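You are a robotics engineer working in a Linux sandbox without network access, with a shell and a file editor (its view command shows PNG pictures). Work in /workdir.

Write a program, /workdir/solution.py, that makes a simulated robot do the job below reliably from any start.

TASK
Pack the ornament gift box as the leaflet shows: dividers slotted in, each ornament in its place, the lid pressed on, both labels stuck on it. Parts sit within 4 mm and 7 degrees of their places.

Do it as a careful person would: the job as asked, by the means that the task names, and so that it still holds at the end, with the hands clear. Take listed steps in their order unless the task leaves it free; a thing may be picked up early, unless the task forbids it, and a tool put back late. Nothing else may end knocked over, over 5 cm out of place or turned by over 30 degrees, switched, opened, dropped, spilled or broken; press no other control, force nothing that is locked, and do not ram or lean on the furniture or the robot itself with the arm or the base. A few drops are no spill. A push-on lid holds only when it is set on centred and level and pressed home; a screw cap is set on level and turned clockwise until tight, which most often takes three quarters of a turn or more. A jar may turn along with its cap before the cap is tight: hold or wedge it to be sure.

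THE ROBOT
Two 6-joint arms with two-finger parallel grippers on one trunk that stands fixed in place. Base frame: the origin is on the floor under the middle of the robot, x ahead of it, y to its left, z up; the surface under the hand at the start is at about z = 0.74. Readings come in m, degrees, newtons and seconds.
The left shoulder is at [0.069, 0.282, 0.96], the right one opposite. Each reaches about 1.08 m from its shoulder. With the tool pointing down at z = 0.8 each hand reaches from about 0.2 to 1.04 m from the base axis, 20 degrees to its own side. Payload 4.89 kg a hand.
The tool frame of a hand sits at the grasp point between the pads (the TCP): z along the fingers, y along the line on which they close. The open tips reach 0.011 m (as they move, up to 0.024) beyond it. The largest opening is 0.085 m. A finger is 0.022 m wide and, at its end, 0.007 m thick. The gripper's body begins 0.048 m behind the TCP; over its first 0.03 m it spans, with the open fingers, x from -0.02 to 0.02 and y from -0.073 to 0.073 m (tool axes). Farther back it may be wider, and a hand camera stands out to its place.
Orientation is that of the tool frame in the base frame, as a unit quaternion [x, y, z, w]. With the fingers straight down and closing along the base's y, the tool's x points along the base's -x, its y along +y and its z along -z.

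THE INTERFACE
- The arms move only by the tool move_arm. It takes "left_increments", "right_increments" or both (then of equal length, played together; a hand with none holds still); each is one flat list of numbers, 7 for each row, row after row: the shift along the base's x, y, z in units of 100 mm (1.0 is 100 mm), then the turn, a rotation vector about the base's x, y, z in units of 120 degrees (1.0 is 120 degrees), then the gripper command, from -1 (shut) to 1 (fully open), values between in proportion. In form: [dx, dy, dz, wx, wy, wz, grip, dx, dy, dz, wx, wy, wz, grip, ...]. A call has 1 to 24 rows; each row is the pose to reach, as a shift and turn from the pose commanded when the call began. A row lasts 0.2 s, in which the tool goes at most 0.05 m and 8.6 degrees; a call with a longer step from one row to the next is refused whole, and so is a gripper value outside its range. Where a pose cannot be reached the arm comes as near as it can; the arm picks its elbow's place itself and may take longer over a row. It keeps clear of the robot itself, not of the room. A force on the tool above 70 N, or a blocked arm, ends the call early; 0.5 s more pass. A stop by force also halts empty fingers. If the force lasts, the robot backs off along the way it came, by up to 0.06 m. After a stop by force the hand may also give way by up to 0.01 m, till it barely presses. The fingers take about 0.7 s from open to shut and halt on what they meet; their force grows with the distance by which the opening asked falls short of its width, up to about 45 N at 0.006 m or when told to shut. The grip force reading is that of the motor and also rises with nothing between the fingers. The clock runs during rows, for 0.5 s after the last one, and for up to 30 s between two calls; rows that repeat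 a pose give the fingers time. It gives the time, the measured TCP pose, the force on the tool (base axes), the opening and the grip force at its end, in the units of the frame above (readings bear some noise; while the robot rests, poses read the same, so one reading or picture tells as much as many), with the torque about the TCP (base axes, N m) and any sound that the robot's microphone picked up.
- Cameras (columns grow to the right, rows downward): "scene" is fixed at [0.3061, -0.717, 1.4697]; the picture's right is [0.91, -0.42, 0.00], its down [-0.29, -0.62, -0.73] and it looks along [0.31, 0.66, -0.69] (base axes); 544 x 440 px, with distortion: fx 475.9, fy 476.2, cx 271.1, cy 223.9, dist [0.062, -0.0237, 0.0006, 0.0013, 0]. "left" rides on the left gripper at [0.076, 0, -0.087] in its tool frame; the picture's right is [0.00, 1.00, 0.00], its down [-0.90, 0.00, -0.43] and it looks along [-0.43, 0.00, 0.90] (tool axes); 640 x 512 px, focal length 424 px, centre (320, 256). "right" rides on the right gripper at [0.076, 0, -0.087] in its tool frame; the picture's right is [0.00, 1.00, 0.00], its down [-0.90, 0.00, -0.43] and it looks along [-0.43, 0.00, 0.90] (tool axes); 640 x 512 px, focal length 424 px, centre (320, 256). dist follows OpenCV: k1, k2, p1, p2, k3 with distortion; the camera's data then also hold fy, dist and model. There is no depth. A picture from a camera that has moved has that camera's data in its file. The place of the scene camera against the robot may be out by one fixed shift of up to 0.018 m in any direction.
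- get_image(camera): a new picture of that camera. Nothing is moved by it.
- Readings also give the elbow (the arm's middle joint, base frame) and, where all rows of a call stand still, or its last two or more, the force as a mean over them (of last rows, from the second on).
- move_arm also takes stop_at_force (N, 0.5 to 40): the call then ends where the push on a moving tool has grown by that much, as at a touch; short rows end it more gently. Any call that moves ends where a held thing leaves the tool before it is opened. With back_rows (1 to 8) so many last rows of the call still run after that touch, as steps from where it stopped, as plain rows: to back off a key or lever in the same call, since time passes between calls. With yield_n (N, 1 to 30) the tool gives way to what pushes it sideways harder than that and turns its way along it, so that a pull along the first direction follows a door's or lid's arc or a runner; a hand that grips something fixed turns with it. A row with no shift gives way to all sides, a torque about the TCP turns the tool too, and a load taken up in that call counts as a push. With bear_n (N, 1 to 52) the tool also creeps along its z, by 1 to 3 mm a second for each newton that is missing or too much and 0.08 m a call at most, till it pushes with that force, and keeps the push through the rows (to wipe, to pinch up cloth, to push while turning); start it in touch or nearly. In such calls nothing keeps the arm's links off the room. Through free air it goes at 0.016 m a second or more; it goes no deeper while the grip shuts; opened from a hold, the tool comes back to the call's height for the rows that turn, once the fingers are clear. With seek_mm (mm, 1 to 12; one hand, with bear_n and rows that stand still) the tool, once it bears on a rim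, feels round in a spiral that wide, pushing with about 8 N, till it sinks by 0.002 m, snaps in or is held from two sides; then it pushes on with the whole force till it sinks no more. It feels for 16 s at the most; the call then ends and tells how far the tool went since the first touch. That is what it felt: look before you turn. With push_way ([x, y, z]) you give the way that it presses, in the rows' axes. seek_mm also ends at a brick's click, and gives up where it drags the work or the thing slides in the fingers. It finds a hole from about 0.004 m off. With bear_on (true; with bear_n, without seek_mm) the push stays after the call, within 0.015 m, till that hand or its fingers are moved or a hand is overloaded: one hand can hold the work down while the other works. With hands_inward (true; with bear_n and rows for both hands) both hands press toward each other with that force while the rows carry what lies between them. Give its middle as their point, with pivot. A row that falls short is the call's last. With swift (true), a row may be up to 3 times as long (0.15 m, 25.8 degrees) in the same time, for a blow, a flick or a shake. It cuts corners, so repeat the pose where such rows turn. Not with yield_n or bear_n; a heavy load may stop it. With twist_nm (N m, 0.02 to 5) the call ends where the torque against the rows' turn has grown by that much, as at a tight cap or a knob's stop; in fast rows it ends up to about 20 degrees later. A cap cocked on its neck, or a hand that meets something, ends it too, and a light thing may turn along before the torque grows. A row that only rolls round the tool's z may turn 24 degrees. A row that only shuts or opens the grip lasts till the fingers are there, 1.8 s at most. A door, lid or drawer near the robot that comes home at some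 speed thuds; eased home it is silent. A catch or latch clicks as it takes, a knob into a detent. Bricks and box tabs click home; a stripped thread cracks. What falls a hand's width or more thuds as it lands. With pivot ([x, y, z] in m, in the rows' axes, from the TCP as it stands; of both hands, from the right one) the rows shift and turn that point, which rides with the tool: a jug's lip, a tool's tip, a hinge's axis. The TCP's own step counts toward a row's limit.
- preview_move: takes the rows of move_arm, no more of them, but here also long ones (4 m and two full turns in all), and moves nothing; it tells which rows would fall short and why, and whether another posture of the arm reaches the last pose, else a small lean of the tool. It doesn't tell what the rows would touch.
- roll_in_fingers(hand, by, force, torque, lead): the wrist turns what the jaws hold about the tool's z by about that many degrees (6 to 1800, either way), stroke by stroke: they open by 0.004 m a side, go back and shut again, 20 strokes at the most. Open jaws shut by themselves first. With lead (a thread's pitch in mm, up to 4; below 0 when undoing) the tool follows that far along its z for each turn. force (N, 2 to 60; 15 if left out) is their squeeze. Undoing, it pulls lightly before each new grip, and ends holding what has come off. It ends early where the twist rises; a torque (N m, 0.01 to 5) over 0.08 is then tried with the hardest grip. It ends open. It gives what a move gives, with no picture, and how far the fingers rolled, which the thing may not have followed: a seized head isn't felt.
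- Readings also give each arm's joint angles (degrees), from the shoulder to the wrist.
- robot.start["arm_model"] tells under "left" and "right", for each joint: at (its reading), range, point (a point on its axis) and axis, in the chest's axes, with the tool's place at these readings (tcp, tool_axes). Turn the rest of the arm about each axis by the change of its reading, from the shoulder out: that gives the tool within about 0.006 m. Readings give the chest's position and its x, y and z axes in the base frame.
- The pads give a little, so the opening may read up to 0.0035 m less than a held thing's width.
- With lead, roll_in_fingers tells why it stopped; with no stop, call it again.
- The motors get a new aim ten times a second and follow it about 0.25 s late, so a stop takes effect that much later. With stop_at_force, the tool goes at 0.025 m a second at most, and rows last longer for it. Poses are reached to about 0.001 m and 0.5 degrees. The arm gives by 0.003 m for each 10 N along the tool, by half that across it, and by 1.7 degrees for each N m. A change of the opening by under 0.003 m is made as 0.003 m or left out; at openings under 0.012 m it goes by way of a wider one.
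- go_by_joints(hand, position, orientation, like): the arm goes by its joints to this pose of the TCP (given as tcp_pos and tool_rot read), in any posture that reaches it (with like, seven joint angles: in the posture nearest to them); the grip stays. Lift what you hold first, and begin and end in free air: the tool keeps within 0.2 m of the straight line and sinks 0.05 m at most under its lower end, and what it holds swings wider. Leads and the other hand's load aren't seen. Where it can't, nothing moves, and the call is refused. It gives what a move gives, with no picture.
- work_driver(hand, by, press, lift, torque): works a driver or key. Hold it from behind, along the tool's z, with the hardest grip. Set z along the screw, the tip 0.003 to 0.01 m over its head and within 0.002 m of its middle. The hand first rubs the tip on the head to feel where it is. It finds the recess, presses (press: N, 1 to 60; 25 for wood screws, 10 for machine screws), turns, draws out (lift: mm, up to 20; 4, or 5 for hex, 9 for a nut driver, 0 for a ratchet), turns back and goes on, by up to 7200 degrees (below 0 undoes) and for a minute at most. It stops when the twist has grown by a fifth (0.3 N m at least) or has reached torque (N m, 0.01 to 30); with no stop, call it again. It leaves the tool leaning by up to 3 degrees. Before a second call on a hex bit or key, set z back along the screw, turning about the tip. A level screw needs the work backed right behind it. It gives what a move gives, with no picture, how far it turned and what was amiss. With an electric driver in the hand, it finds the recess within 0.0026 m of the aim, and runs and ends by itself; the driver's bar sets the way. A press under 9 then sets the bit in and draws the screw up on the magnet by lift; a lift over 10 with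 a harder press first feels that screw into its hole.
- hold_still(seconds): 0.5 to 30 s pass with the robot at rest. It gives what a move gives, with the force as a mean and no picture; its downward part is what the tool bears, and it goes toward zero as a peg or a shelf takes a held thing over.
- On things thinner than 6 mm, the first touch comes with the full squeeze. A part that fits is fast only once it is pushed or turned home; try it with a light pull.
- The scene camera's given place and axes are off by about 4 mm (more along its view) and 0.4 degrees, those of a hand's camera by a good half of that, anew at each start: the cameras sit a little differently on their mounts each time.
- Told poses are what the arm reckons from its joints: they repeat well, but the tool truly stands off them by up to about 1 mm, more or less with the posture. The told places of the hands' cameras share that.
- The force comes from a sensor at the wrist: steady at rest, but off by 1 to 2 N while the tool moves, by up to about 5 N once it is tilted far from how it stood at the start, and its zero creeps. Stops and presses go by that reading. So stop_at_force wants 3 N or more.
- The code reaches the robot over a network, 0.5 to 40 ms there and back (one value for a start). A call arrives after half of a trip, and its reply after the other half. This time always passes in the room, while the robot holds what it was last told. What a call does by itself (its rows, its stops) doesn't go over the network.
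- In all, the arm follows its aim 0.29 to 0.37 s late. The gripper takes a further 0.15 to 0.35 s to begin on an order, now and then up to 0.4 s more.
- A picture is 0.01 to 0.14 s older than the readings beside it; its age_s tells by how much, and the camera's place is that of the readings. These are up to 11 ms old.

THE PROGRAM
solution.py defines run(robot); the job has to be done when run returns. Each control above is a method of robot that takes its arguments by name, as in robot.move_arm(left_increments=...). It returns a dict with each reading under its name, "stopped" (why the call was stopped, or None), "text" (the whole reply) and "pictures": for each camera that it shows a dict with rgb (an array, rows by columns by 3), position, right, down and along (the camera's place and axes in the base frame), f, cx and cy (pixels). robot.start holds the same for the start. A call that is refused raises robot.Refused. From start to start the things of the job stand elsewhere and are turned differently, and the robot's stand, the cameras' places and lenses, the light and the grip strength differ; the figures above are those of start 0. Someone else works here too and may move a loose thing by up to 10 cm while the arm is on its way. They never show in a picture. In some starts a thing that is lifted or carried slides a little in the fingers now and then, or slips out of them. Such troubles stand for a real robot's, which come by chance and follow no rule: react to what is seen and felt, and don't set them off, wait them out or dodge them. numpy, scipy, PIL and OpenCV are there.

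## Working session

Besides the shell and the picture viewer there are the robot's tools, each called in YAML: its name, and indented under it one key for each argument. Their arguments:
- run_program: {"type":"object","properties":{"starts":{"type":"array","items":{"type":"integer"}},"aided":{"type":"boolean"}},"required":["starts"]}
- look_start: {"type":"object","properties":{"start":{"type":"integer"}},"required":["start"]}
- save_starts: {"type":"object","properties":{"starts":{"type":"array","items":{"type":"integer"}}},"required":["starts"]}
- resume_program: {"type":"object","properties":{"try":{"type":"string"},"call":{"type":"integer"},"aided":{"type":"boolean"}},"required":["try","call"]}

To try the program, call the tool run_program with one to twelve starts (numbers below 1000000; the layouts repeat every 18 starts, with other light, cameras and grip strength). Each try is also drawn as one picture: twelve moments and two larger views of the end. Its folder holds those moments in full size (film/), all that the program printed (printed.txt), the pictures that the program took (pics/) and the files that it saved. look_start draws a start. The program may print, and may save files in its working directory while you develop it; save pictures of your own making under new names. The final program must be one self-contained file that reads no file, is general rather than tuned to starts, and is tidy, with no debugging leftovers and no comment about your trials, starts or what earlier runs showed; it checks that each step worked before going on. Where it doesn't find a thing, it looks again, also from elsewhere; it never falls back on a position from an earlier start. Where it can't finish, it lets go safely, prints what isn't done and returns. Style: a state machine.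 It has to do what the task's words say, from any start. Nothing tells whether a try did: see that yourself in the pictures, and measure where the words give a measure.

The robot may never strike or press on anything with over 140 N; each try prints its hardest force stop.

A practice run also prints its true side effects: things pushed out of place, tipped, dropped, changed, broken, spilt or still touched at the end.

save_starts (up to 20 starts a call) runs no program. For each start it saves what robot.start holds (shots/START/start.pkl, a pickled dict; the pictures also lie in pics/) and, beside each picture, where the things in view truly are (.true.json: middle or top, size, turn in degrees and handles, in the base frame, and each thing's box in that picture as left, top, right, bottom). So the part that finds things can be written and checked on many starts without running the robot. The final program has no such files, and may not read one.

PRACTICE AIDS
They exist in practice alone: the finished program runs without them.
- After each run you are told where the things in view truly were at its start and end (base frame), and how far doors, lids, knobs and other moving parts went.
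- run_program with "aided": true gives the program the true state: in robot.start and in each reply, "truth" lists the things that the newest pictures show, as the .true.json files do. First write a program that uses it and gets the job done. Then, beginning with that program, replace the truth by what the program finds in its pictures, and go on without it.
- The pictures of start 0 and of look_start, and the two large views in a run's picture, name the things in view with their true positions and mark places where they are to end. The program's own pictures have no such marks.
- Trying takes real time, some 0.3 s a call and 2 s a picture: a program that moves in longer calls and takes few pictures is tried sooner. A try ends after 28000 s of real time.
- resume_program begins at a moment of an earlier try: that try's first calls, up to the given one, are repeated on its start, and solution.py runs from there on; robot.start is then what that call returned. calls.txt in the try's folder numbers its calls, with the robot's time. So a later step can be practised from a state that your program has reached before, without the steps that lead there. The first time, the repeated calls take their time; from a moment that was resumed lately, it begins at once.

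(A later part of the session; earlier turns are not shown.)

```bash
cd /workdir && cat src/27_ornaments.py && cat src/70_run.py && cat tmp/c3.py && cat harness.py
```

```text
# ------------------------------------------------------------------ seeing ornaments

@dataclass
class Shape:
    """An ornament as a body of revolution about its own x, lying on its side."""
    colour: str
    profile: list          # (place along x, radius) in millimetres
    rest: float            # height of its middle over what it lies on
    rough: bool = None     # tells it from the other round thing of its colour
    gaps: float = 0.0      # size of the gaps between its coloured parts

    @cached_property
    def points(self):
        angles = np.radians(np.arange(0, 360, 10))
        return MM * np.array([(s, r * np.cos(a), r * np.sin(a)) for s, r in self.profile for a in angles])

    @property
    def half(self):
        return self.points.max(0)


def ball(radius):
    return [(radius * np.cos(a), radius * np.sin(a)) for a in np.radians(np.arange(0, 181, 10))]


SHAPES = {
    "red": Shape("red", ball(17.5), 0.0175, False),
    "gold": Shape("gold", ball(17.5), 0.0175, False),
    "yarn": Shape("red", ball(16.5), 0.016, True),
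    "cone": Shape("gold", [(-19.5, 6), (-14.5, 13), (-6.5, 15.5), (1.5, 14), (10.5, 9), (17.5, 2)],
                  0.0148, True, 0.008),
    "cinnamon": Shape("brown", [(-50, 13), (50, 13)], 0.012, gaps=0.011),
    "sprig": Shape("green", [(-48, 5), (-36, 12), (0, 14), (28, 13), (40, 5)], 0.014, gaps=0.007),
    "bow": Shape("red", ball(22.5), 0.04, True, 0.006),
}
BERRIES = MM * np.array([(-19.3, 3.4, 11), (-1.5, 4.2, 11), (5.1, -7.3, 11), (17.8, 3.2, 11), (24.3, 3.5, 11)])
SPECKS = {"brown": 0.003, "gold": 0.0013}       # size of the stray bits of these colours on the tray
BAUBLES = ("red", "gold")
BALLS = BAUBLES + ("yarn",)


@dataclass(eq=False)
class Thing:
    kind: str
    frame: Frame
    blur: float = 1.0      # the less, the better it was seen

    def extent(self):
        """Points round its outline."""
        half = SHAPES[self.kind].half
        return self.frame.place(corners((-half[0], 0, half[0]), (-half[1], half[1]), (0.0,)))


def disc(size):
    return cv2.getStructuringElement(cv2.MORPH_ELLIPSE, (int(size) | 1,) * 2)


def solid(view, shape, point):
    """The mask of a shape's colour, with its gaps filled as is right for a thing at that point."""
    mask = view.colours[shape.colour].astype(np.uint8)
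    if shape.colour in SPECKS:
        mask = cv2.morphologyEx(mask, cv2.MORPH_OPEN, disc(SPECKS[shape.colour] * view.scale(point)))
    return cv2.morphologyEx(mask, cv2.MORPH_CLOSE, disc(max(shape.gaps, 0.002) * view.scale(point)))


def is_rough(view, point):
    """Whether a round thing shows dark gaps all over."""
    offsets = 0.011 * view.scale(point) * np.dstack(np.meshgrid(*[span(1, 0.05)] * 2))
    patch = cv2.GaussianBlur(np.log(view.sample(view.rgb[..., 0], view.project(point) + offsets) + 10), (0, 0), 1)
    return np.median(cv2.morphologyEx(patch, cv2.MORPH_BLACKHAT, disc(9))) > 0.01


def stencil(shape, yaw, cell):
    """A kernel that gives the share of a shape that is coloured, less half that of its surround."""
    offsets = span(shape.half[0] + 0.012, cell)
    local = np.dstack([*np.meshgrid(offsets, offsets, indexing="ij"), np.zeros((len(offsets),) * 2)]) @ spin(yaw)
    places, radii = MM * np.array(sorted(shape.profile)).T
    inside = np.abs(local[..., 1]) < np.interp(local[..., 0], places, radii, left=-1, right=-1) - MM
    margin, around = (cv2.dilate(inside.astype(np.uint8), disc(2 * w / cell)) > 0 for w in (0.005, 0.01))
    around &= ~margin
    return (inside / inside.sum() - 0.5 * around / around.sum()).astype(np.float32)


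def spot_ornaments(view, level=TABLE + 0.017, cell=0.002):
    """All that looks like an ornament in a picture, the plainest first."""
    rows, columns = view.clear.shape
    covered = view.on_level(corners((0, columns), (0, rows), (0,))[:, :2], level)
    low, high = np.maximum(covered.min(0)[:2], (0.15, -0.75)), np.minimum(covered.max(0)[:2], (1.3, 0.8))
    xs, ys = np.arange(low[0], high[0], cell), np.arange(low[1], high[1], cell)
    grid = np.dstack([*np.meshgrid(xs, ys, indexing="ij"), np.full((len(xs), len(ys)), level)])
    pixels = view.project(grid)
    seen, found = view.lookup(view.clear, pixels), []
    for kind, shape in SHAPES.items():
        mask = solid(view, shape, view.on_level(view.centre, level)).astype(np.float32)
        plan = view.sample(mask, pixels) * seen
        yaws = np.arange(0, 180, 7.5) if shape.half[0] > 0.03 else [0.0]
        scores = np.array([cv2.filter2D(plan, -1, stencil(shape, yaw, cell)) for yaw in yaws])
        best = scores.max(0)
        for i, j in np.argwhere((best > 0.5) & (best == cv2.dilate(best, disc(0.02 / cell)))):
            if shape.rough is None or shape.rough == is_rough(view, grid[i, j]):
                found.append((best[i, j], Thing(kind, Frame(grid[i, j], float(yaws[scores[:, i, j].argmax()])))))
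    things = []
    for score, thing in sorted(found, key=lambda f: -f[0]):
        if all((np.abs(t.frame.local(thing.frame.pos)) > SHAPES[t.kind].half + 0.006).any() for t in things):
            thing.blur = length(view.pos - thing.frame.pos) + (not view.sees(thing.extent()).all())
            things.append(thing)
    return things


def depth_outside(mask):
    """For each pixel, how far it lies outside the mask; negative inside."""
    outside, inside = (cv2.distanceTransform(m, cv2.DIST_L2, cv2.DIST_MASK_PRECISE) for m in (1 - mask, mask))
    return cv2.GaussianBlur(np.where(mask > 0, 0.5 - inside, outside - 0.5), (0, 0), 1)


def silhouette(view, points, count=90):
    """Points at even steps along the outline that a convex body shows."""
    pixels = view.project(points)
    ring = cv2.convexHull(pixels.astype(np.float32), returnPoints=False)[:, 0]
    ring = np.r_[ring, ring[0]]
    run = np.r_[0, np.cumsum(np.linalg.norm(np.diff(pixels[ring], axis=0), axis=1))]
    steps = np.linspace(0, run[-1], count, endpoint=False)
    return np.column_stack([np.interp(steps, run, values) for values in points[ring].T])


def fit_ornament(views, kind, frame, yaw_play=50.0, z_play=1.0):
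    """Fits an ornament's silhouette: the share of it that agrees, and its frame.
    The plays tell by how many degrees and millimetres the given frame may be out."""
    shape, start, change = SHAPES[kind], frame, np.zeros(5)
    maps = [depth_outside(solid(view, shape, frame.pos)) / (MM * view.scale(frame.pos)) for view in views]
    stiffness = np.repeat([0.02, 0.02, 1 / yaw_play, 1 / z_play, 2.0], 8) / 8 ** 0.5
    for loss, scale in (("soft_l1", 2.0), ("soft_l1", 1.0), ("cauchy", 1.0), ("cauchy", 1.0)):
        rims = [silhouette(view, frame.place(shape.points)) for view in views]
        rims = [frame.local(rim[view.sees(rim)]) for view, rim in zip(views, rims)]

        def errors(x):
            moved = start.moved(x[:4])
            parts = [map_coordinates(m, v.project(moved.place(rim)).T[::-1], order=1, mode="nearest") - x[4]
                     for v, m, rim in zip(views, maps, rims)]
            return np.concatenate(parts + [stiffness * np.repeat(x, 8)])

        result = least_squares(errors, change, loss=loss, f_scale=scale, ftol=1e-3)
        change, frame = result.x, start.moved(result.x[:4])
    misses = np.abs(result.fun[:-len(stiffness)])
    filled = share_on(views, [depths < 0 for depths in maps], frame.place(0.6 * shape.points))
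    return filled * (misses < 1 + shape.gaps / 0.005).sum() / max(len(misses), 30), frame


def match_berries(views, frame):
    """The share of a sprig's berries that show where they should, and the frame in which they do."""
    maps = [cv2.GaussianBlur(v.colours["red"].astype(np.float32), (0, 0), 0.0015 * v.scale(frame.pos)) for v in views]
    best = (0.0, frame)
    for reach, step, yaws in ((0.012, 0.0015, np.r_[span(12, 3), 180 + span(12, 3)]), (0.002, 0.0005, span(3, 0.5))):
        heights = span(reach / 3, step) if len(views) > 1 else (0.0,)
        spots = best[1].pos + corners(span(reach, step), span(reach, step), heights)
        for yaw in best[1].yaw + yaws:
            berries = spots[:, None] + BERRIES @ spin(yaw).T
            score = np.mean([v.sample(m, v.project(berries)).mean(1) for v, m in zip(views, maps)], 0)
            if score.max() > best[0]:
                best = (float(score.max()), Frame(spots[score.argmax()], float(yaw)))
    return best


def berry_side(view, frame):
    """The level direction in which a sprig's berries point; None if they are on top."""
    if match_berries([view], frame)[0] > 0.65:
        return None
    spots = corners(span(0.03, MM), span(0.018, MM), (0.005,))
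    red = view.lookup(view.colours["red"], view.project(frame.place(spots)))
    return heading(frame.yaw + (90 if spots[red, 1].sum() > 0 else -90))


def sphere_points(count=3000):
    heights, angles = np.linspace(-1, 1, count), np.arange(count) * np.pi * (3 - 5 ** 0.5)
    return np.column_stack([np.sqrt(1 - heights ** 2) * wave(angles) for wave in (np.cos, np.sin)] + [heights])


def squareness(view, centre, ways):
    """The cosine between some directions from a point and that to the camera."""
    return ways @ (view.pos - centre) / length(view.pos - centre)


def find_cap(view, kind, centre, near=None):
    """The direction from a bauble's middle to its cap; None unless the cap shows in front of the ball.
    Where it is known to be near some direction, it may be tinted by what is round it."""
    ways = sphere_points() if near is None else sphere_points(20000)
    ways = ways[(squareness(view, centre, ways) > 0.45) & (near is None or ways @ near > 0.9)]
    bare = (view.colours["silver"] | (near is not None)) & ~view.colours[SHAPES[kind].colour]
    spot = disc(0.0085 * view.scale(centre)).astype(np.float32)
    shares = cv2.filter2D(bare.astype(np.float32), -1, spot / spot.sum())
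    score = view.lookup(shares, view.project(centre + 0.019 * ways))
    score *= view.lookup(bare, view.project(centre + 0.0175 * ways))
    if score.max() < 0.55:
        return None
    way = ways[score > score.max() - 0.05].mean(0)
    return way / length(way)


def find_low_cap(views, centre):
    """The score and direction of a cap on the underside, where it stands out light against the ball's shadow."""
    ways = sphere_points()
    ways = ways[(ways[:, 2] > -0.68) & (ways[:, 2] < -0.4)]
    score = -0.1 * (ways[:, 2] + 0.65)
    for view in views:
        sight = (view.pos - centre) / length(view.pos - centre)
        radial = ways - np.outer(ways @ sight, sight)
        radial /= np.linalg.norm(radial, axis=1, keepdims=True)

        def lightness(radius, angles):
            points = [centre + radius * radial @ turn(angle * sight) for angle in angles]
            return np.log(view.sample(view.smooth, view.project(points)).mean(-1) + 10)

        cap = lightness(0.0192, span(8, 4))
        beside = np.minimum(*lightness(0.0192, (-21, 21)))
        bump = np.minimum(cap - lightness(0.023, span(8, 4)), cap - beside).clip(0, 0.3).mean(0)
        score += (bump - 0.02) * np.interp(np.abs(ways @ sight - 0.1), (0.4, 0.65), (1, 0))
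    return score.max(), ways[score.argmax()]


# ------------------------------------------------------------------ the state machine

# How often one step may come to a state before it is given up; 10 for the other states.
PATIENCE = {State.SEARCH: 3, State.MAKE_ROOM: 6, State.TURN_UP: 6, State.SET_ASIDE: 6, State.RECOVER: 5}


def agenda(bench):
    """The steps in the leaflet's order."""
    ornaments = [("pine cone", "cone", 83.7, 24.8, 0), ("yarn ball", "yarn", 84, -24.8, 0),
                 ("gold bauble", "gold", 84.3, -61.3, 0), ("red bauble", "red", 84.3, 61.3, 0),
                 ("cinnamon bundle", "cinnamon", 0, 60.4, 0), ("berry sprig", "sprig", 0, 21.7, 0)]
    long = Divider(bench, "the long divider", RACK[0], 0.0)
    second = Divider(bench, "the second short divider", RACK[2], -0.0573, long)
    packing = [Ornament(bench, f"the {which} {name}", kind, sign * x, sign * y, yaw + 90 - 90 * sign)
               for name, kind, x, y, yaw in ornaments for which, sign in (("first", 1), ("second", -1))]
    return [Survey(bench),
            long,
            Divider(bench, "the first short divider", RACK[1], 0.0573, long, second),
            second,
            *packing,
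            *(Straighten(bench, step) for step in packing if step.kind in BAUBLES),
            Lid(bench),
            Label(bench, "the price label", 0),
            Label(bench, "the caution label", 1)]


def carry_out(step):
    """Runs a step from state to state, until it is done, has to wait or is given up. False if it is given up."""
    state, reason = State.FIND, "it was not found"
    while state not in (State.DONE, State.WAIT):
        step.visits[state] += 1
        if step.visits[state] > PATIENCE.get(state, 10):
            step.over, step.flaw = True, reason
            return False
        try:
            state = getattr(step, state.value)()
        except (Trouble, ValueError) as trouble:        # the latter from a fit to a picture that shows too little
            reason, state = str(trouble), State.RECOVER
            print(f"{step.name}: {reason}")
    step.over = state is State.DONE
    return True


def run(robot):
    bench = Bench(robot)
    steps = agenda(bench)
    while step := next((step for step in steps if not step.over), None):
        if not carry_out(step):
            with suppress(Trouble):
                step.let_go()
            if step.vital:
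                break
    for arm in (bench.arm, bench.arm.partner):
        with suppress(Trouble):
            if arm.pose.pos[2] < arm.park.pos[2] - 0.05:
                bench.travel(arm, arm.park, arm.partner.pose)
    undone = [f"{step.name} ({step.flaw or 'not begun'})" for step in steps if step.flaw or not step.over]
    print("Not done: " + "; ".join(undone) if undone else "The box is packed.")
import sys; sys.path.insert(0,'/workdir')
from viz import *
def capviews(run):
    for R in sorted(glob.glob('runs/%03d_*'%run)):
        seen={}
        for f in sorted(glob.glob(R+'/v*.pkl')):
            d=pickle.load(open(f,'rb'))
            if d['tag'] and d['tag'][0].startswith('straight') and d['tag'][1]=='check':
                seen[d['tag'][0]]=seen.get(d['tag'][0],0)+1
                if seen[d['tag'][0]]%2==0: yield R,int(f[-8:-4]),seen[d['tag'][0]]//2
if __name__=='__main__':
  ims=[]
  for R,n,i in capviews(99):
    if i>1: continue
    v=lv(R,n); T=v.tray
    xs=[x for x in v.truth if 'bauble' in x['name']]; x=min(xs,key=lambda x:length(v.project(np.array(x['centre']))-v.centre)); k=x['name'].split()[0]
    s,f=fit_ornament([v],k,Frame(at_height(x['centre'],FLOOR+.0175),0.),z_play=.01); sg=np.sign(T.local(f.pos)[0])
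    w=T.axes@turn([0,x['tilt']*sg,0])@UP
    cap=find_cap(v,k,f.pos,w)
    im=plain(v,2.5); dots(im,v,f.pos+.019*w,(255,0,0),sc=2.5,r=3); dots(im,v,f.pos,(255,255,0),sc=2.5,r=3)
    if cap is not None: dots(im,v,f.pos+.019*cap,sc=2.5,r=3)
    c=(v.project(f.pos)*2.5).astype(int); cv2.circle(im,tuple(c+1),int(.0175*2.5*v.scale(f.pos)),(0,255,0),1); im=im[c[1]-150:c[1]+150,c[0]-150:c[0]+150].copy(); cv2.putText(im,'%s %d t%d'%(R[-2:],n,x['tilt']),(2,14),0,.5,(0,255,0)); ims.append(im)
  sheet(ims,4)
# development wrapper: logs states, compares with truth when aided
import sys; sys.path.insert(0,'/workdir')
import core, pickle, time, traceback, os, json
from core import *
np.set_printoptions(precision=1,suppress=True,linewidth=200)
KIND={'red bauble':'red','gold bauble':'gold','red yarn ball':'yarn','gilded pine cone':'cone','berry sprig':'sprig','cinnamon bundle':'cinnamon'}
class Spy:
    def __init__(s,robot): s._r=robot; s.n=0; s.pics=0; s.truth=None; s.t=0; s.log=open('moves.txt','w')
    def __getattr__(s,k):
        v=getattr(s._r,k)
        if k in('move_arm','get_image','preview_move','hold_still'):
            def f(**kw):
                r=v(**kw); s.n+=1
                if k=='get_image': s.truth=r.get('truth'); s.pics+=1
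                if k=='preview_move' and 'every row is in reach' not in r['text']: print('      preview',s.n,r['text'][:330].replace('\n',' '))
                if k=='move_arm':
                    s.t=r['time']
                    h='left' if 'left_increments' in kw else 'right'
                    if r['stopped'] and 'as much as was asked' not in r['stopped']: print('      !',s.n,r['stopped'][:90],'w %.1f'%(r[h+'_gripper_width']*1000))
                    print(s.n,h[0],'t%.0f'%s.t,np.array(r[h+'_tcp_pos'])*1000,'F',np.array(r[h+'_ft_force']),'T',np.array(r[h+'_wrist_torque'])*1000,'w %.1f'%(r[h+'_gripper_width']*1000),'rows',len(kw[h+'_increments'])//7,'stop',kw.get('stop_at_force'),(r['stopped'] or '')[:60],file=s.log,flush=True)
                    if r.get('heard'): print('      heard',s.n,r['heard'])
                return r
            return f
        return v
def tframe(x):
    k=KIND.get(x['name']); c=np.array(x['centre'],float)
    return Frame(c,x['yaw']-(90 if k in('cone','sprig') else 0))
def ttray(spy,b):
    t=[x for x in spy.truth or [] if 'kraft tray' in x['name']]
    return t and Frame(at_height(t[0]['centre'],RIM),b.tray.yaw+wrap(t[0]['yaw']-b.tray.yaw,180))
def run(robot,first=0,restore=None,hook=None,last=99,lost=None,drop=False,droplid=None,film=False,only=None,dropo=(),downy=None,at=(0,1.1),rolled=None):
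    spy=Spy(robot); S={}; real=sys.stdout; sys.stdout=open('log.txt','w',buffering=1)
    look=Arm.look
    def look2(a):
        v=look(a); v.call=spy.n; S['v']=v
        pickle.dump(dict(rgb=v.rgb.astype(np.uint8),f=v.f,cx=v.centre[0],cy=v.centre[1],position=v.told_pos,right=v.told_axes[:,0],down=v.told_axes[:,1],along=v.told_axes[:,2],opening=a.opening,mount=a.mount,grey=a.grey,truth=spy.truth,pose=(a.actual.pos,a.actual.yaw,a.actual.lean),tray=S['b'].tray and (S['b'].tray.pos,S['b'].tray.yaw),tag=S.get('tag')),open('v%04d.pkl'%spy.n,'wb'))
        return v
    Arm.look=look2
    play=Arm._play
    def play2(a,poses,opening,**kw):
        if film and S.get('tag',('',''))[1]=='place' and 'label' in S['tag'][0] and a.pose.pos[2]<.83 and a.partner.pose.pos[2]<.86:
            r=play(a,poses,opening,**kw); (a if bool(length(a.pose.lean)) and not a is S['b'].arm else a.partner).look(); return r
        return play(a,poses,opening,**kw)
    Arm._play=play2
    judge=Step.judge
    def judge2(st,d,a): st.seen=(d,a); judge(st,d,a)
    Step.judge=judge2
    ag=core.agenda
    def agenda2(b):
        S['b']=b; steps=ag(b)
        if restore:
            d=pickle.load(open(restore,'rb')); spy.n=d.pop('n')
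            for n,(m,g,ask,p) in d.pop('arms').items(): a=b.arms[n]; a.mount,a.grey,a.asked=m,g,ask; a.pose=pose_from(*a._measured(),p)
            b.arm=b.arms[d.pop('arm')]; b.racked=[r for r in RACK if r in d['racked']]; d.pop('racked'); b.__dict__.update(d)
        if restore: b.slotted=[(s.half,s.place_in_tray) for s in steps[1:min(first,4)]]
        if lost: b.racked=list(RACK[first:]); steps[first].frame=Frame(np.array([*lost,TABLE]),0.); steps[first].left_at=steps[first].frame.pos
        if downy: WAYS['gold'].down_y=WAYS['red'].down_y=downy
        for i,(dx,dy) in (rolled or {}).items():
            st=steps[i]
            def sd(turned=0.,st=st,f=st.set_down,dx=dx,dy=dy):
                g=f(turned); return replace(g,pos=g.pos+dx*MM*g.axes[:,0]+dy*MM*np.sign(st.place_in_tray[1])*heading(b.tray.yaw+90))
            def pk(st=st,f=st.pick,dx=dx):
                t=core.CAP_TILT; core.CAP_TILT=t+3.27*dx
                try: return f()
                finally: core.CAP_TILT=t
            st.set_down,st.pick=sd,pk
        for i in dropo:
            def lift(st=steps[i],f=steps[i].lift,i=i):
                rng=np.random.default_rng(int(abs(b.tray.pos[0])*1e6)+i); u=rng.uniform(*at)
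                if hasattr(st,'dropped'): return f()
                st.dropped=1; arm=st.move.arm
                if u<.3: arm.go(st.move.pick.backed(.015+.15*u),step=.012,rest=0)
                else:
                    f(); goal=st.move.hold.pose(arm,st.set_down(st.move.turn) if i>3 else b.in_tray(st.place_in_tray).moved((0,0,st.move.turn))).at_height(CRUISE-.02)
                    b.travel(arm,arm.pose.at_height(CRUISE).toward(goal,min(1,(u-.3)/.7)),rest=0)
                l,ask=arm.load,arm.asked; arm.grip(arm.opening+.012); arm.retreat(arm.pose.backed(.03)); arm.grip(ask); arm.load=l
                raise Trouble('test drop %.2f'%u)
            steps[i].lift=lift
        if drop:
            for st in steps[1:4]:
                def place(st=st,f=st.place):
                    if hasattr(st,'dropped'): return f()
                    st.dropped=1; arm=st.move.arm; rng=np.random.default_rng(int(abs(b.tray.pos[0])*1e6)+len(b.racked))
                    goal=st.move.hold.pose(arm,b.in_tray(st.place_in_tray).moved((0,0,st.move.turn))).at_height(CRUISE-.02)
                    b.travel(arm,arm.pose.at_height(CRUISE).toward(goal,rng.uniform(.1,1)),rest=0); l=arm.load; arm.grip(.03); arm.grip(0.); arm.load=l
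                    raise Trouble('test drop')
                st.place=place
        if droplid:
            def place(st=steps[20],f=steps[20].place):
                if hasattr(st,'dropped'): return f()
                st.dropped=1; arm=st.move.arm; rng=np.random.default_rng(int(abs(b.tray.pos[0])*1e6))
                goal=st.move.hold.pose(arm,st.goal(st.move.turn,.07)).at_height(CRUISE)
                b.travel(arm,arm.pose.at_height(CRUISE).toward(goal,rng.uniform(*droplid)),rest=0); l=arm.load; arm.grip(.06); arm.grip(.031); arm.load=l
                raise Trouble('test drop')
            steps[20].place=place
        for i,st in enumerate(steps):
            st.i=i
            for name in [s.value for s in State if hasattr(st,s.value)]:
                def wrapd(st=st,name=name,f=getattr(st,name)):
                    S['tag']=(st.name,name); print('--',st.name,name,file=spy.log); n0=spy.n; t0=time.process_time()
                    if name=='find' and not hasattr(st,'begun'):
                        st.begun=1; print('#%d %s  @%d t=%.0f'%(st.i,st.name,spy.n,spy.t))
                        d={k:v for k,v in b.__dict__.items() if k not in('arms','arm')}; d['n']=spy.n; d['arm']=b.arm.name; d['arms']={n:(a.mount,a.grey,a.asked,a.pose.yaw) for n,a in b.arms.items()}
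                        if st.i: pickle.dump({**d,'views':[slim(v) for v in b.views]},open('state%02d.pkl'%st.i,'wb'))
                    try: r=f()
                    finally: pass
                    o=''
                    m=st.move
                    if name=='pick' and m: o+=' %s lean %.0f yaw %.0f open %.0f w %.1f %s'%(m.arm.name,length(m.pick.lean),m.pick.yaw,m.opening*1000,m.arm.opening*1000,'ASIDE' if m.aside else '')
                    if name=='find' and isinstance(st,Divider) and st.slot not in b.racked and st.frame:
                        c=st.frame.place((0,0,-.018)); xs=[x for x in spy.truth or [] if x['name'].endswith(' divider')]
                        o+=' LOOSE p%.0f r%.0f z%.0f'%(st.frame.pitch,st.frame.roll,(c[2]-TABLE)*1000)
                        if xs: x=min(xs,key=lambda x:length(c-x['centre'])); o+=' e%.1f t%d'%(length(c-x['centre'])*1000,x['tilt'])
                    if name=='find' and isinstance(st,Lid) and b.lid: o+=' lid %s y%.0f p%.1f r%.1f'%(b.lid.pos*1000,b.lid.yaw,b.lid.pitch,b.lid.roll)
                    if name=='find' and isinstance(st,Ornament) and st.thing and hasattr(st,'dropped'):
                        xs=[x for x in spy.truth or [] if KIND.get(x['name'])==st.kind]
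                        if xs: x=min(xs,key=lambda x:length(st.thing.frame.pos-x['centre'])); o+=' DROPPED at %s e%.1f t%d'%(b.tray.local(x['centre'])*1000,length(st.thing.frame.pos-x['centre'])*1000,x['tilt'])
                    if name=='check' and getattr(st,'lying',None): o+=' err %s'%np.array(st.error(st.lying))
                    if st.i==0 and name=='check': o+=' %s %s lid %s'%(b.arms['left'].mount,b.arms['right'].mount,b.lid)
                    if name=='check' and hasattr(st,'seen'): o+=' seen %.1f %.1f'%st.seen
                    if name=='check' and isinstance(st,Straighten):
                        import judge as J
                        g=b.in_tray(st.bauble.place_in_tray); tr=[x for x in spy.truth if 'tray' in x['name'] or length(flat(g.pos-x['centre']))<.012]
                        try: o+=' TRUE %s'%np.array(J.errors(tr,b.tray.yaw)[0][1:])
                        except Exception: pass
                        if r is State.CORRECT: o+=' ROLL %s'%(st.shift@g.axes*1000)
                    if name=='check' and isinstance(st,Label):
                        lid=[x for x in spy.truth or [] if 'lid' in x['name']]; lab=[x for x in spy.truth or [] if ('price','caution')[st.index] in x['name']]
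                        if lid and lab:
                            g=st.goal(st.index,b.label_turn); L=Frame(np.array(lid[0]['centre'],float),g.yaw+wrap(lid[0]['yaw']-g.yaw,180))
                            o+=' LAB %s'%np.r_[(L.local(lab[0]['centre'])[:2]-st.PLACES[st.index])*1000,wrap(lab[0]['yaw']-L.yaw,180)]
                    T=b.tray and ttray(spy,b)
                    if T and name in('check','place'):
                        o+=' trayerr %s'%np.r_[T.local(b.tray.pos)[:2]*1000,b.tray.yaw-T.yaw]
                        if isinstance(st,Ornament) and name=='check':
                            g=b.in_tray(st.place_in_tray); G=Frame(T.place((*st.place_in_tray[:2],0)),T.yaw+st.place_in_tray[3]); sg=np.array([1,np.sign(st.place_in_tray[1])])
                            xs=[x for x in spy.truth if KIND.get(x['name'])==st.kind and length(flat(G.local(x['centre'])))<.03]
                            for x in xs: o+=' TRUE %s tilt %s'%(np.r_[((x['centre']-G.pos)@spin(T.yaw))[:2]*1000*sg,0 if st.kind in BALLS else wrap(tframe(x).yaw-G.yaw,180 if st.kind=='cinnamon' else 360)],x['tilt'])
                    if hook: o+=hook(st,name,r,spy,S) or ''
                    print('   %s>%s @%d cpu %.0f%s'%(name,r.value,spy.n,time.process_time()-t0,o))
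                    return r
                setattr(st,name,wrapd)
        return [steps[i] for i in only] if only else steps[first:last+1]
    core.agenda=agenda2
    try: core.run(spy)
    except Exception: traceback.print_exc(file=sys.stdout)
    finally: core.agenda=ag; Step.judge=judge; Arm.look=look; Arm._play=play
    print('calls',spy.n,'pics',spy.pics,'t',spy.t); sys.stdout=real; L=open('log.txt').read().splitlines(); print('\n'.join(L[-2:])[-400:])
def slim(v):
    import copy; w=copy.copy(v); w.__dict__.pop('colours',None); w.rgb=v.rgb.astype(np.uint8); return w
```

```bash
cd /workdir && cat src/50_steps.py
```

```text
# ------------------------------------------------------------------ the steps of the job

class State(Enum):
    FIND = "find"           # measure the part from close by
    SEARCH = "search"       # look over the whole table again
    PICK = "pick"
    MAKE_ROOM = "make_room"  # drag it to where the fingers can get round it
    TURN_UP = "turn_up"     # roll it until the right side is up
    SET_ASIDE = "set_aside"  # put it down where it can be taken in a better way
    HAND_OVER = "hand_over"
    PLACE = "place"
    CHECK = "check"
    CORRECT = "correct"
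    RECOVER = "recover"
    WAIT = "wait"           # for an earlier step, which has to be done again
    DONE = "done"


@dataclass
class Move:
    """How a part is to be taken and held; with `aside`, it goes there instead of to its place."""
    arm: Arm
    pick: Pose
    opening: float
    hold: Hold
    aside: Frame = None
    turn: float = 0.0       # of a part that fits both ways round


class Step:
    """One step of the leaflet. Each state is a method that returns the next state."""
    vital = True            # the later steps make no sense without it

    def __init__(self, bench, name):
        self.bench, self.name = bench, name
        self.move = None
        self.over = False
        self.flaw = None    # what is amiss with it although it is over
        self.visits = Counter()

    def search(self):
        self.bench.survey()
        for view in self.bench.views:
            self.bench.note(view)
        return State.FIND

    def recover(self):
        arm = self.bench.arm
        if arm.pose.pos[2] < CRUISE - 0.03:
            arm.retreat(arm.pose.backed(0.05))
        if arm.load is not None and arm.holds:
            return State.PLACE
        arm.load = None
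        return State.CHECK

    def judge(self, distance, angle):
        """Notes it if the part is too far from its place, in millimetres or degrees."""
        if distance > 4 or abs(angle) > 7:
            self.flaw = f"it seems to be {distance:.0f} mm and {abs(angle):.0f} degrees off its place"

    def let_go(self):
        for arm in self.bench.arms.values():
            if arm.load is not None and arm.holds:
                self.put_down(arm)

    def put_down(self, arm):
        """Puts what an arm holds on a bare part of the table."""
        bench = self.bench
        hold = Hold.of(Frame(arm.pose.pos, 0.0), arm.pose)
        blocks = np.vstack([bench.room(arm), bench.clutter()[1:]])
        for spot, yaw in itertools.product(bench.free_spots(), sorted(span(180, 30), key=abs)):
            low = hold.pose(arm, Frame(spot + 0.026 * UP, yaw))
            if bench.is_free(arm, [low], arm.opening + 0.01, blocks) and self.can_go(arm, low.at_height(CRUISE)):
                bench.travel(arm, low.at_height(CRUISE))
                arm.touch(low, 4)
                arm.grip(arm.opening + 0.01)
                arm.go(arm.pose.backed(0.05), step=0.012)
                return
        raise Trouble("there is no room to put it down")

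    def grasp_gap(self, arm, pick, opening, width, blocks):
        """How freely a hand can come down to a pick and close there."""
        return min(clearance(blocks, arm.spheres(pose, fingers)) for pose, fingers in (
            (pick, opening), (pick, width), (pick.backed(0.02), opening), (pick.backed(0.05), OPEN)))

    def can_go(self, arm, *goals):
        """Whether an arm can go to these poses one after the other."""
        path = [arm.pose]
        for goal in goals:
            way = self.bench.route(arm, goal, self.bench.room(arm), path[-1])
            if way is None:
                return False
            path += way
        return True

    def hover(self):
        """Takes the open hand to just over the pick, and a picture from there."""
        self.bench.travel(self.move.arm, self.move.pick.backed(0.05), opening=OPEN, rest=2)
        return self.move.arm.look()

    def come_down(self):
        """Goes on from `hover` to the pick."""
        arm, pick = self.move.arm, self.move.pick
        arm.grip(self.move.opening)
        arm.go(pick.backed(0.035), rest=0)
        if arm.touch(pick, 6) and length(arm.pose.pos - pick.pos) > 0.0045:
            raise Trouble("the fingers met something on the way down")

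    def take(self, squeeze, widths, points, radius):
        """Grips the part, which has spheres of that radius round its points."""
        arm = self.move.arm
        arm.squeeze(squeeze, self.move.pick)
        if not arm.holds and squeeze - 0.003 > widths[0]:
            arm.squeeze(squeeze - 0.0032, self.move.pick)
        if not (arm.holds and widths[0] < arm.opening < widths[1]):
            found = arm.opening
            arm.grip(self.move.opening)
            raise Trouble(f"the fingers closed to {found / MM:.1f} mm")
        arm.load = self.move.hold.load(points, radius)

    def lift(self):
        arm, pick = self.move.arm, self.move.pick
        arm.go(pick.backed(0.06 if arm.joints(pick.backed(0.06)) else 0.05), step=0.012, rest=0)

    def show_tray(self, pose, **options):
        """Carries the part to a pose over the tray and measures the tray from there."""
        arm = self.move.arm
        self.bench.travel(arm, pose, rest=2, **options)
        if not arm.holds:
            raise Trouble("it has slipped out of the fingers")
        view = arm.look()
        if not self.bench.track_tray(view):
            arm.go(pose.shifted(-0.05 * heading(pose.yaw)), rest=2)
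            behind = arm.look()
            arm.go(pose)
            if not self.bench.track_tray(view, behind):
                self.bench.refind_tray(arm)
                raise Trouble("the tray was not where it had been")
        return view

    def roomy_shifts(self, body, spine, blocks, reach):
        """Level shifts of a body of points that leave more room round some point of its spine; the best first."""
        blocks = blocks[blocks[:, 2] + blocks[:, 14] + blocks[:, 15] > body[:, 2].min() + 0.003]
        body = np.c_[body, np.zeros(len(body))]

        def room(shift):
            return min(0.055, max(clearance(blocks, np.r_[point + shift, 0.0][None]) for point in spine))

        least, shifts = min(clearance(blocks, body), 0.0) - 0.0015, []
        for way in bearing(spine[-1] - spine[0]) + np.arange(0, 360, 15):
            for distance in np.arange(0.004, reach, 0.004):
                shift = distance * heading(way)
                if clearance(blocks, body + np.r_[shift, 0.0]) < least:
                    break
                shifts.append((room(shift) - 0.1 * distance, shift))
        return [shift for gain, shift in sorted(shifts, key=lambda s: -s[0]) if gain > room(0.0)]

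    def drag(self, point, yaw, stroke, hold_tray, but=None):
        """Sets the shut finger tips down at a point, on a thing or behind it, and draws them sideways so that it
        slides or rolls along. False if the arms cannot do it."""
        bench = self.bench
        for lean, arm, twist in itertools.product((0, 20), bench.nearer_first(point), (0, 180)):
            blocks = np.vstack([bench.room(arm), bench.clutter(but)[1:]])
            start = arm.unwound(tips_at(point, yaw + twist, lean * heading(arm.outward(point))))
            path = [start.raised(0.003).shifted(share * stroke) for share in np.linspace(0, 1, 8)]
            if not (bench.is_free(arm, path + [path[0].raised(0.02)], 0.0, blocks)
                    and self.can_go(arm, start.raised(0.025))):
                continue
            holding = hold_tray and self.holding_tray(arm, [path[0], path[-1], path[-1].raised(0.05)])
            if holding is None:
                continue
            bench.travel(arm, start.raised(0.025), opening=0.0, rest=3)
            arm.touch(start.raised(-0.006), 3, step=0.002)
            if holding:
                bench.travel(arm.partner, holding.raised(0.01), arm.pose, opening=0.0, rest=3)
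                self.press(arm.partner)
            arm.wipe(stroke, 4)
            if holding:
                arm.partner.follow(holding.raised(0.05), step=0.01)
            bench.arm = arm
            return True
        return False

    def draw_tray_from(self, point):
        """Slides the tray a little away from a point beside it. False if there is no room for that."""
        bench, tray = self.bench, self.bench.tray
        inward = np.clip(tray.local(point), (-0.11, -0.08, 0), (0.11, 0.08, 0)) - flat(tray.local(point))
        body = tray.place(corners(span(0.112, 0.014), span(0.082, 0.0137), (-0.035,)))
        blocks = np.vstack([bench.clutter(but=tray)[1:], bench.leaflet_block()])
        for distance, way in itertools.product((0.035, 0.018), (0, 30, -30, 55, -55)):
            stroke = distance * heading(tray.yaw + bearing(inward) + way)
            if clearance(blocks, np.c_[body + stroke, np.zeros(len(body))]) > 0.006:
                for cell in tray.place(corners((0.0,), (-0.04, 0.04), (FLOOR - RIM,))):
                    if self.drag(cell - stroke / 2, tray.yaw + 90, stroke, False):
                        bench.tray = replace(tray, pos=tray.pos + stroke)
                        return True
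        return False

    def holding_tray(self, arm, poses):
        """A pose in which the other hand has its finger tips on the tray's rim, clear of an arm at these poses."""
        bench, other = self.bench, arm.partner
        blocks = np.vstack([bench.room(other, pose) for pose in poses] + [bench.clutter()])
        rim = np.vstack([corners((-0.1105, 0.1105), (-0.04, 0.04), (0.0,)),
                         corners((-0.085, 0.0, 0.085), (-0.0805, 0.0805), (0.0,))])
        points = sorted(bench.tray.place(rim), key=lambda point: length(point - other.park.pos))
        for lean, point, yaw in itertools.product((0, 20), points, span(135, 45)):
            inward = heading(bearing(poses[0].pos - point))
            pose = other.unwound(tips_at(point, other.outward(point) + yaw, lean * inward))
            if (bench.is_free(other, [pose.raised(0.01), pose.raised(0.05)], 0.0, blocks)
                    and bench.route(other, pose.raised(0.01), blocks, other.park)):
                return pose
        return None

    def press(self, arm):
        """Leans the finger tips on what is under them, with some 15 N."""
        if not arm.touch(arm.pose.raised(-0.02), 8, step=0.002):
            raise Trouble("the fingers met nothing to press on")
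        arm.follow(arm.pose.raised(-0.0065), step=0.0015, rest=4)

    def feel_top(self, arm, point, yaw, force):
        """Presses on a point with shut fingers: how much higher than expected it was found."""
        pose = arm.unwound(tips_at(point, yaw))
        self.bench.travel(arm, pose.raised(0.025), opening=0.0, rest=3)
        met = arm.touch(pose.raised(-0.009), force)
        height = arm.actual.pos[2] - pose.pos[2] if met else -np.inf
        arm.go(pose.raised(0.025), rest=0)
        return height


class Survey(Step):
    """Finds what stands on the table, and each hand camera's error on its mount."""

    def __init__(self, bench):
        super().__init__(bench, "looking over the table")

    def find(self):
        bench = self.bench
        earlier = bench.views if self.visits[State.FIND] % 2 == 0 else []
        bench.survey()
        views = earlier + bench.views
        tray_score, tray = find_tray(views)
        leaflet_score, leaflet = find_leaflet(views)
        dispenser_score, dispenser = find_dispenser(views)
        rack_score, rack = find_rack(views, RACK, tray) if tray else (0.0, None)
        if tray_score < 0.19 or min(leaflet_score, dispenser_score, rack_score) < 0.11:
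            return State.FIND
        bench.tray, bench.leaflet, bench.dispenser, bench.rack = tray, leaflet, dispenser, rack
        bench.left_wall = find_left_wall(views)
        for view in bench.views:
            bench.note(view)
        return State.CHECK

    def check(self):
        bench = self.bench
        for arm in bench.arms.values():
            views = []
            for side, height in ((-80, 0.19), (-80, 0.06), (80, 0.06), (80, 0.19)):
                yaw = arm.outward(bench.tray.pos) + side
                bench.travel(arm, Pose(bench.tray.pos + height * UP - 0.03 * heading(yaw), yaw), opening=OPEN, rest=2)
                views.append(arm.look())
            shares, frames = zip(*(fit_at_any_depth(view, TRAY_FINE, bench.tray) for view in views))
            mount, frame, error = calibrate(views, TRAY_FINE, frames)
            if min(shares) < max(0.4, 0.6 - 0.05 * self.visits[State.CHECK]) or error > 0.5 or length(mount[:3]) > 15:
                bench.refind_tray(arm)
                return State.CHECK
            arm.mount, bench.tray = mount, frame
        Lid(bench).measure()
        return State.DONE

    def recover(self):
        return State.FIND
```

```bash
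cd /workdir && python3 tmp/c3.py && cat viz.py && cat src/20_view.py
```

```text
from core import *
from geo import lp,gam
def overlay(v,O,f,measure=None,sc=1.5):
    measure=measure or measure_edges
    m=measure(v,O,f); e=misfit(v,O,f,m)
    im=np.clip(cv2.resize(gam(v.rgb[:,:,::-1],0.7)*(0.6+0.4*v.clear[...,None]),None,fx=sc,fy=sc,interpolation=cv2.INTER_CUBIC),0,255).astype(np.uint8)
    px,_,_,seen=O.in_view(v,f.pos,f.axes)
    for p in px[seen]: cv2.circle(im,tuple(((p+.5)*sc-.5).round().astype(int)),1,(255,0,0),-1)
    for p,x in zip(m[1],e): cv2.circle(im,tuple(((p+.5)*sc-.5).round().astype(int)),1,(0,255,0) if abs(x)<.8 else (0,0,255),-1)
    return im
def sheet(ims,n,f='tmp/a.png'):
    ims=list(ims)
    while len(ims)%n: ims.append(ims[0]*0)
    cv2.imwrite(f,np.vstack([np.hstack(ims[i:i+n]) for i in range(0,len(ims),n)]))
import pickle,glob
np.set_printoptions(precision=3,suppress=True,linewidth=200)
def lv(run,n):
    d=pickle.load(open(glob.glob(f'/workdir/runs/{run:03d}_*')[0]+f'/v{n:04d}.pkl','rb')) if isinstance(run,int) else pickle.load(open(f'{run}/v{n:04d}.pkl','rb'))
    v=View(d,d['opening'],d['mount'],d['grey']); v.d=d; v.truth=d['truth']; v.pose=Pose(*d['pose']); v.tray=d['tray'] and Frame(*d['tray']); return v
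def ttray(v):
    t=[x for x in v.truth or [] if 'kraft tray' in x['name']]
    return t and Frame(at_height(t[0]['centre'],RIM),v.tray.yaw+wrap(t[0]['yaw']-v.tray.yaw,180))
def plain(v,sc=1.0): return np.clip(cv2.resize(gam(v.rgb[:,:,::-1],0.7),None,fx=sc,fy=sc,interpolation=cv2.INTER_CUBIC),0,255).astype(np.uint8)
def dots(im,v,pts,col=(0,255,0),sc=1.0,r=1):
    for p in v.project(np.atleast_2d(pts)): cv2.circle(im,tuple(((p+.5)*sc-.5).round().astype(int)),r,col,-1)
    return im

# ------------------------------------------------------------------ pictures

class View:
    """A picture of a hand camera, with that camera's place."""

    def __init__(self, picture, opening, mount, grey=None):
        self.grey = grey
        self.rgb = picture["rgb"].astype(np.float32)
        self.f = picture["f"]
        self.centre = np.array([picture["cx"], picture["cy"]])
        self.told_pos = np.array(picture["position"], float)
        axes = np.column_stack([picture["right"], picture["down"], picture["along"]])
        self.told_axes = Rotation.from_matrix(axes).as_matrix()
        self.remount(mount)
        self.clear = self._beside_fingers(opening)
        self.hidden_below = np.zeros((1, 1))        # heights, for each pixel or for all
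        self.smooth = cv2.GaussianBlur(self.rgb, (0, 0), 0.7)

    def remount(self, mount):
        """Applies the camera's error on its mount: shift (mm) and turn (degrees)."""
        self.pos = self.told_pos + self.told_axes @ mount[:3] * MM
        self.axes = self.told_axes @ turn(mount[3:])

    def _beside_fingers(self, opening):
        tool_to_camera = np.array([[0.0, 1.0, 0.0], [-0.902, 0.0, -0.431], CAMERA_ALONG])
        tip, half = tip_reach(opening), opening / 2
        pad = corners((-0.011, 0.011), (half, half + 0.013), (tip - 0.04, tip))
        links = np.vstack([corners((-0.014, 0.014), (half, half + 0.03), (tip - 0.04,)),
                           corners((-0.02, 0.02), (0.02, 0.07), (-0.07,))])
        hidden = np.zeros(self.rgb.shape[:2], np.uint8)
        for part, side in itertools.product((pad, links), (1, -1)):
            seen = (part * [1, side, 1] - CAMERA_AT) @ tool_to_camera.T
            pixels = self.centre + self.f * seen[:, :2] / seen[:, 2:]
            cv2.fillConvexPoly(hidden, cv2.convexHull(pixels.astype(np.int32)), 1)
        hidden = cv2.dilate(hidden, np.ones((25, 25), np.uint8))
        hidden[:3], hidden[-3:], hidden[:, :3], hidden[:, -3:] = 1, 1, 1, 1
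        return hidden == 0

    def project(self, points):
        seen = (np.asarray(points) - self.pos) @ self.axes
        return self.centre + self.f * seen[..., :2] / np.maximum(seen[..., 2:], 1e-3)

    def rays(self, pixels):
        offsets = (np.asarray(pixels, float) - self.centre) / self.f
        rays = np.concatenate([offsets, np.ones_like(offsets[..., :1])], -1) @ self.axes.T
        return rays / np.linalg.norm(rays, axis=-1, keepdims=True)

    def on_level(self, pixels, z):
        rays = self.rays(pixels)
        return self.pos + rays * (z - self.pos[2]) / np.minimum(rays[..., 2:], -1e-3)

    def lookup(self, image, pixels):
        """Values of the nearest pixels; outside the picture, those of its border."""
        columns = np.clip(np.rint(pixels[..., 0]), 0, image.shape[1] - 1).astype(int)
        rows = np.clip(np.rint(pixels[..., 1]), 0, image.shape[0] - 1).astype(int)
        return image[rows, columns]

    def sees(self, points):
        pixels = self.project(points)
        return self.lookup(self.clear, pixels) & (np.asarray(points)[..., 2] > self.lookup(self.hidden_below, pixels))

    def sample(self, image, pixels):
        """Values between the pixels."""
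        count = pixels.size // 2
        grid = np.zeros((count // 1024 + 1, 1024, 2), np.float32)
        grid.reshape(-1, 2)[:count] = pixels.reshape(-1, 2)
        values = cv2.remap(image, grid, None, cv2.INTER_LINEAR, borderMode=cv2.BORDER_REPLICATE)
        return values.reshape(-1, *image.shape[2:])[:count].reshape(pixels.shape[:-1] + image.shape[2:])

    def scale(self, point):
        """Pixels to a metre at a point."""
        return self.f / ((point - self.pos) @ self.axes[:, 2])

    @cached_property
    def colours(self):
        """Masks of the colours that stand out from both the grey table and kraft card."""
        logs = np.log(self.smooth + 4) - self.grey
        warm, blue = logs[..., 0] - logs[..., 1], logs[..., 2] - logs[..., 1]
        redness, light = warm + 0.8 * blue, logs.max(-1)
        glare = (self.smooth[..., :2].min(-1) > 249) & (self.smooth[..., 2] < 248)
        return {"red": redness > 0.55,
                "brown": (redness > 0.11) & (redness <= 0.55) & (blue < -0.1),
                "gold": (redness < -0.15) & (warm > 0.06),
                "green": (redness < -0.13) & (warm <= 0.06) & (light < -0.25),
                "lime": (redness < -0.13) & (warm <= 0.06) & (light > 0.1) | glare,
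                "kraft": (np.abs(redness) < 0.11) & (blue < -0.14),
                "silver": (np.abs(warm) < 0.13) & (np.abs(blue) < 0.2)}


def share_on(views, masks, points):
    """The share of these points that the views see on their masks."""
    hits = [view.lookup(mask, view.project(points[view.sees(points)])) for view, mask in zip(views, masks)]
    return np.concatenate(hits + [[0]]).mean()


def table_grey(views):
    """The logarithm of the bare table's colour, as one camera sees it."""
    spots = corners(np.arange(0.35, 0.95, 0.005), np.arange(-0.5, 0.55, 0.005), (TABLE,))
    logs = np.vstack([np.log(v.lookup(v.smooth, v.project(spots[v.sees(spots)])) + 4) for v in views])
    coolness = logs[:, 2] - logs[:, 0]
    return np.median(logs[np.abs(coolness - np.percentile(coolness, 85)) < 0.08], 0)
```

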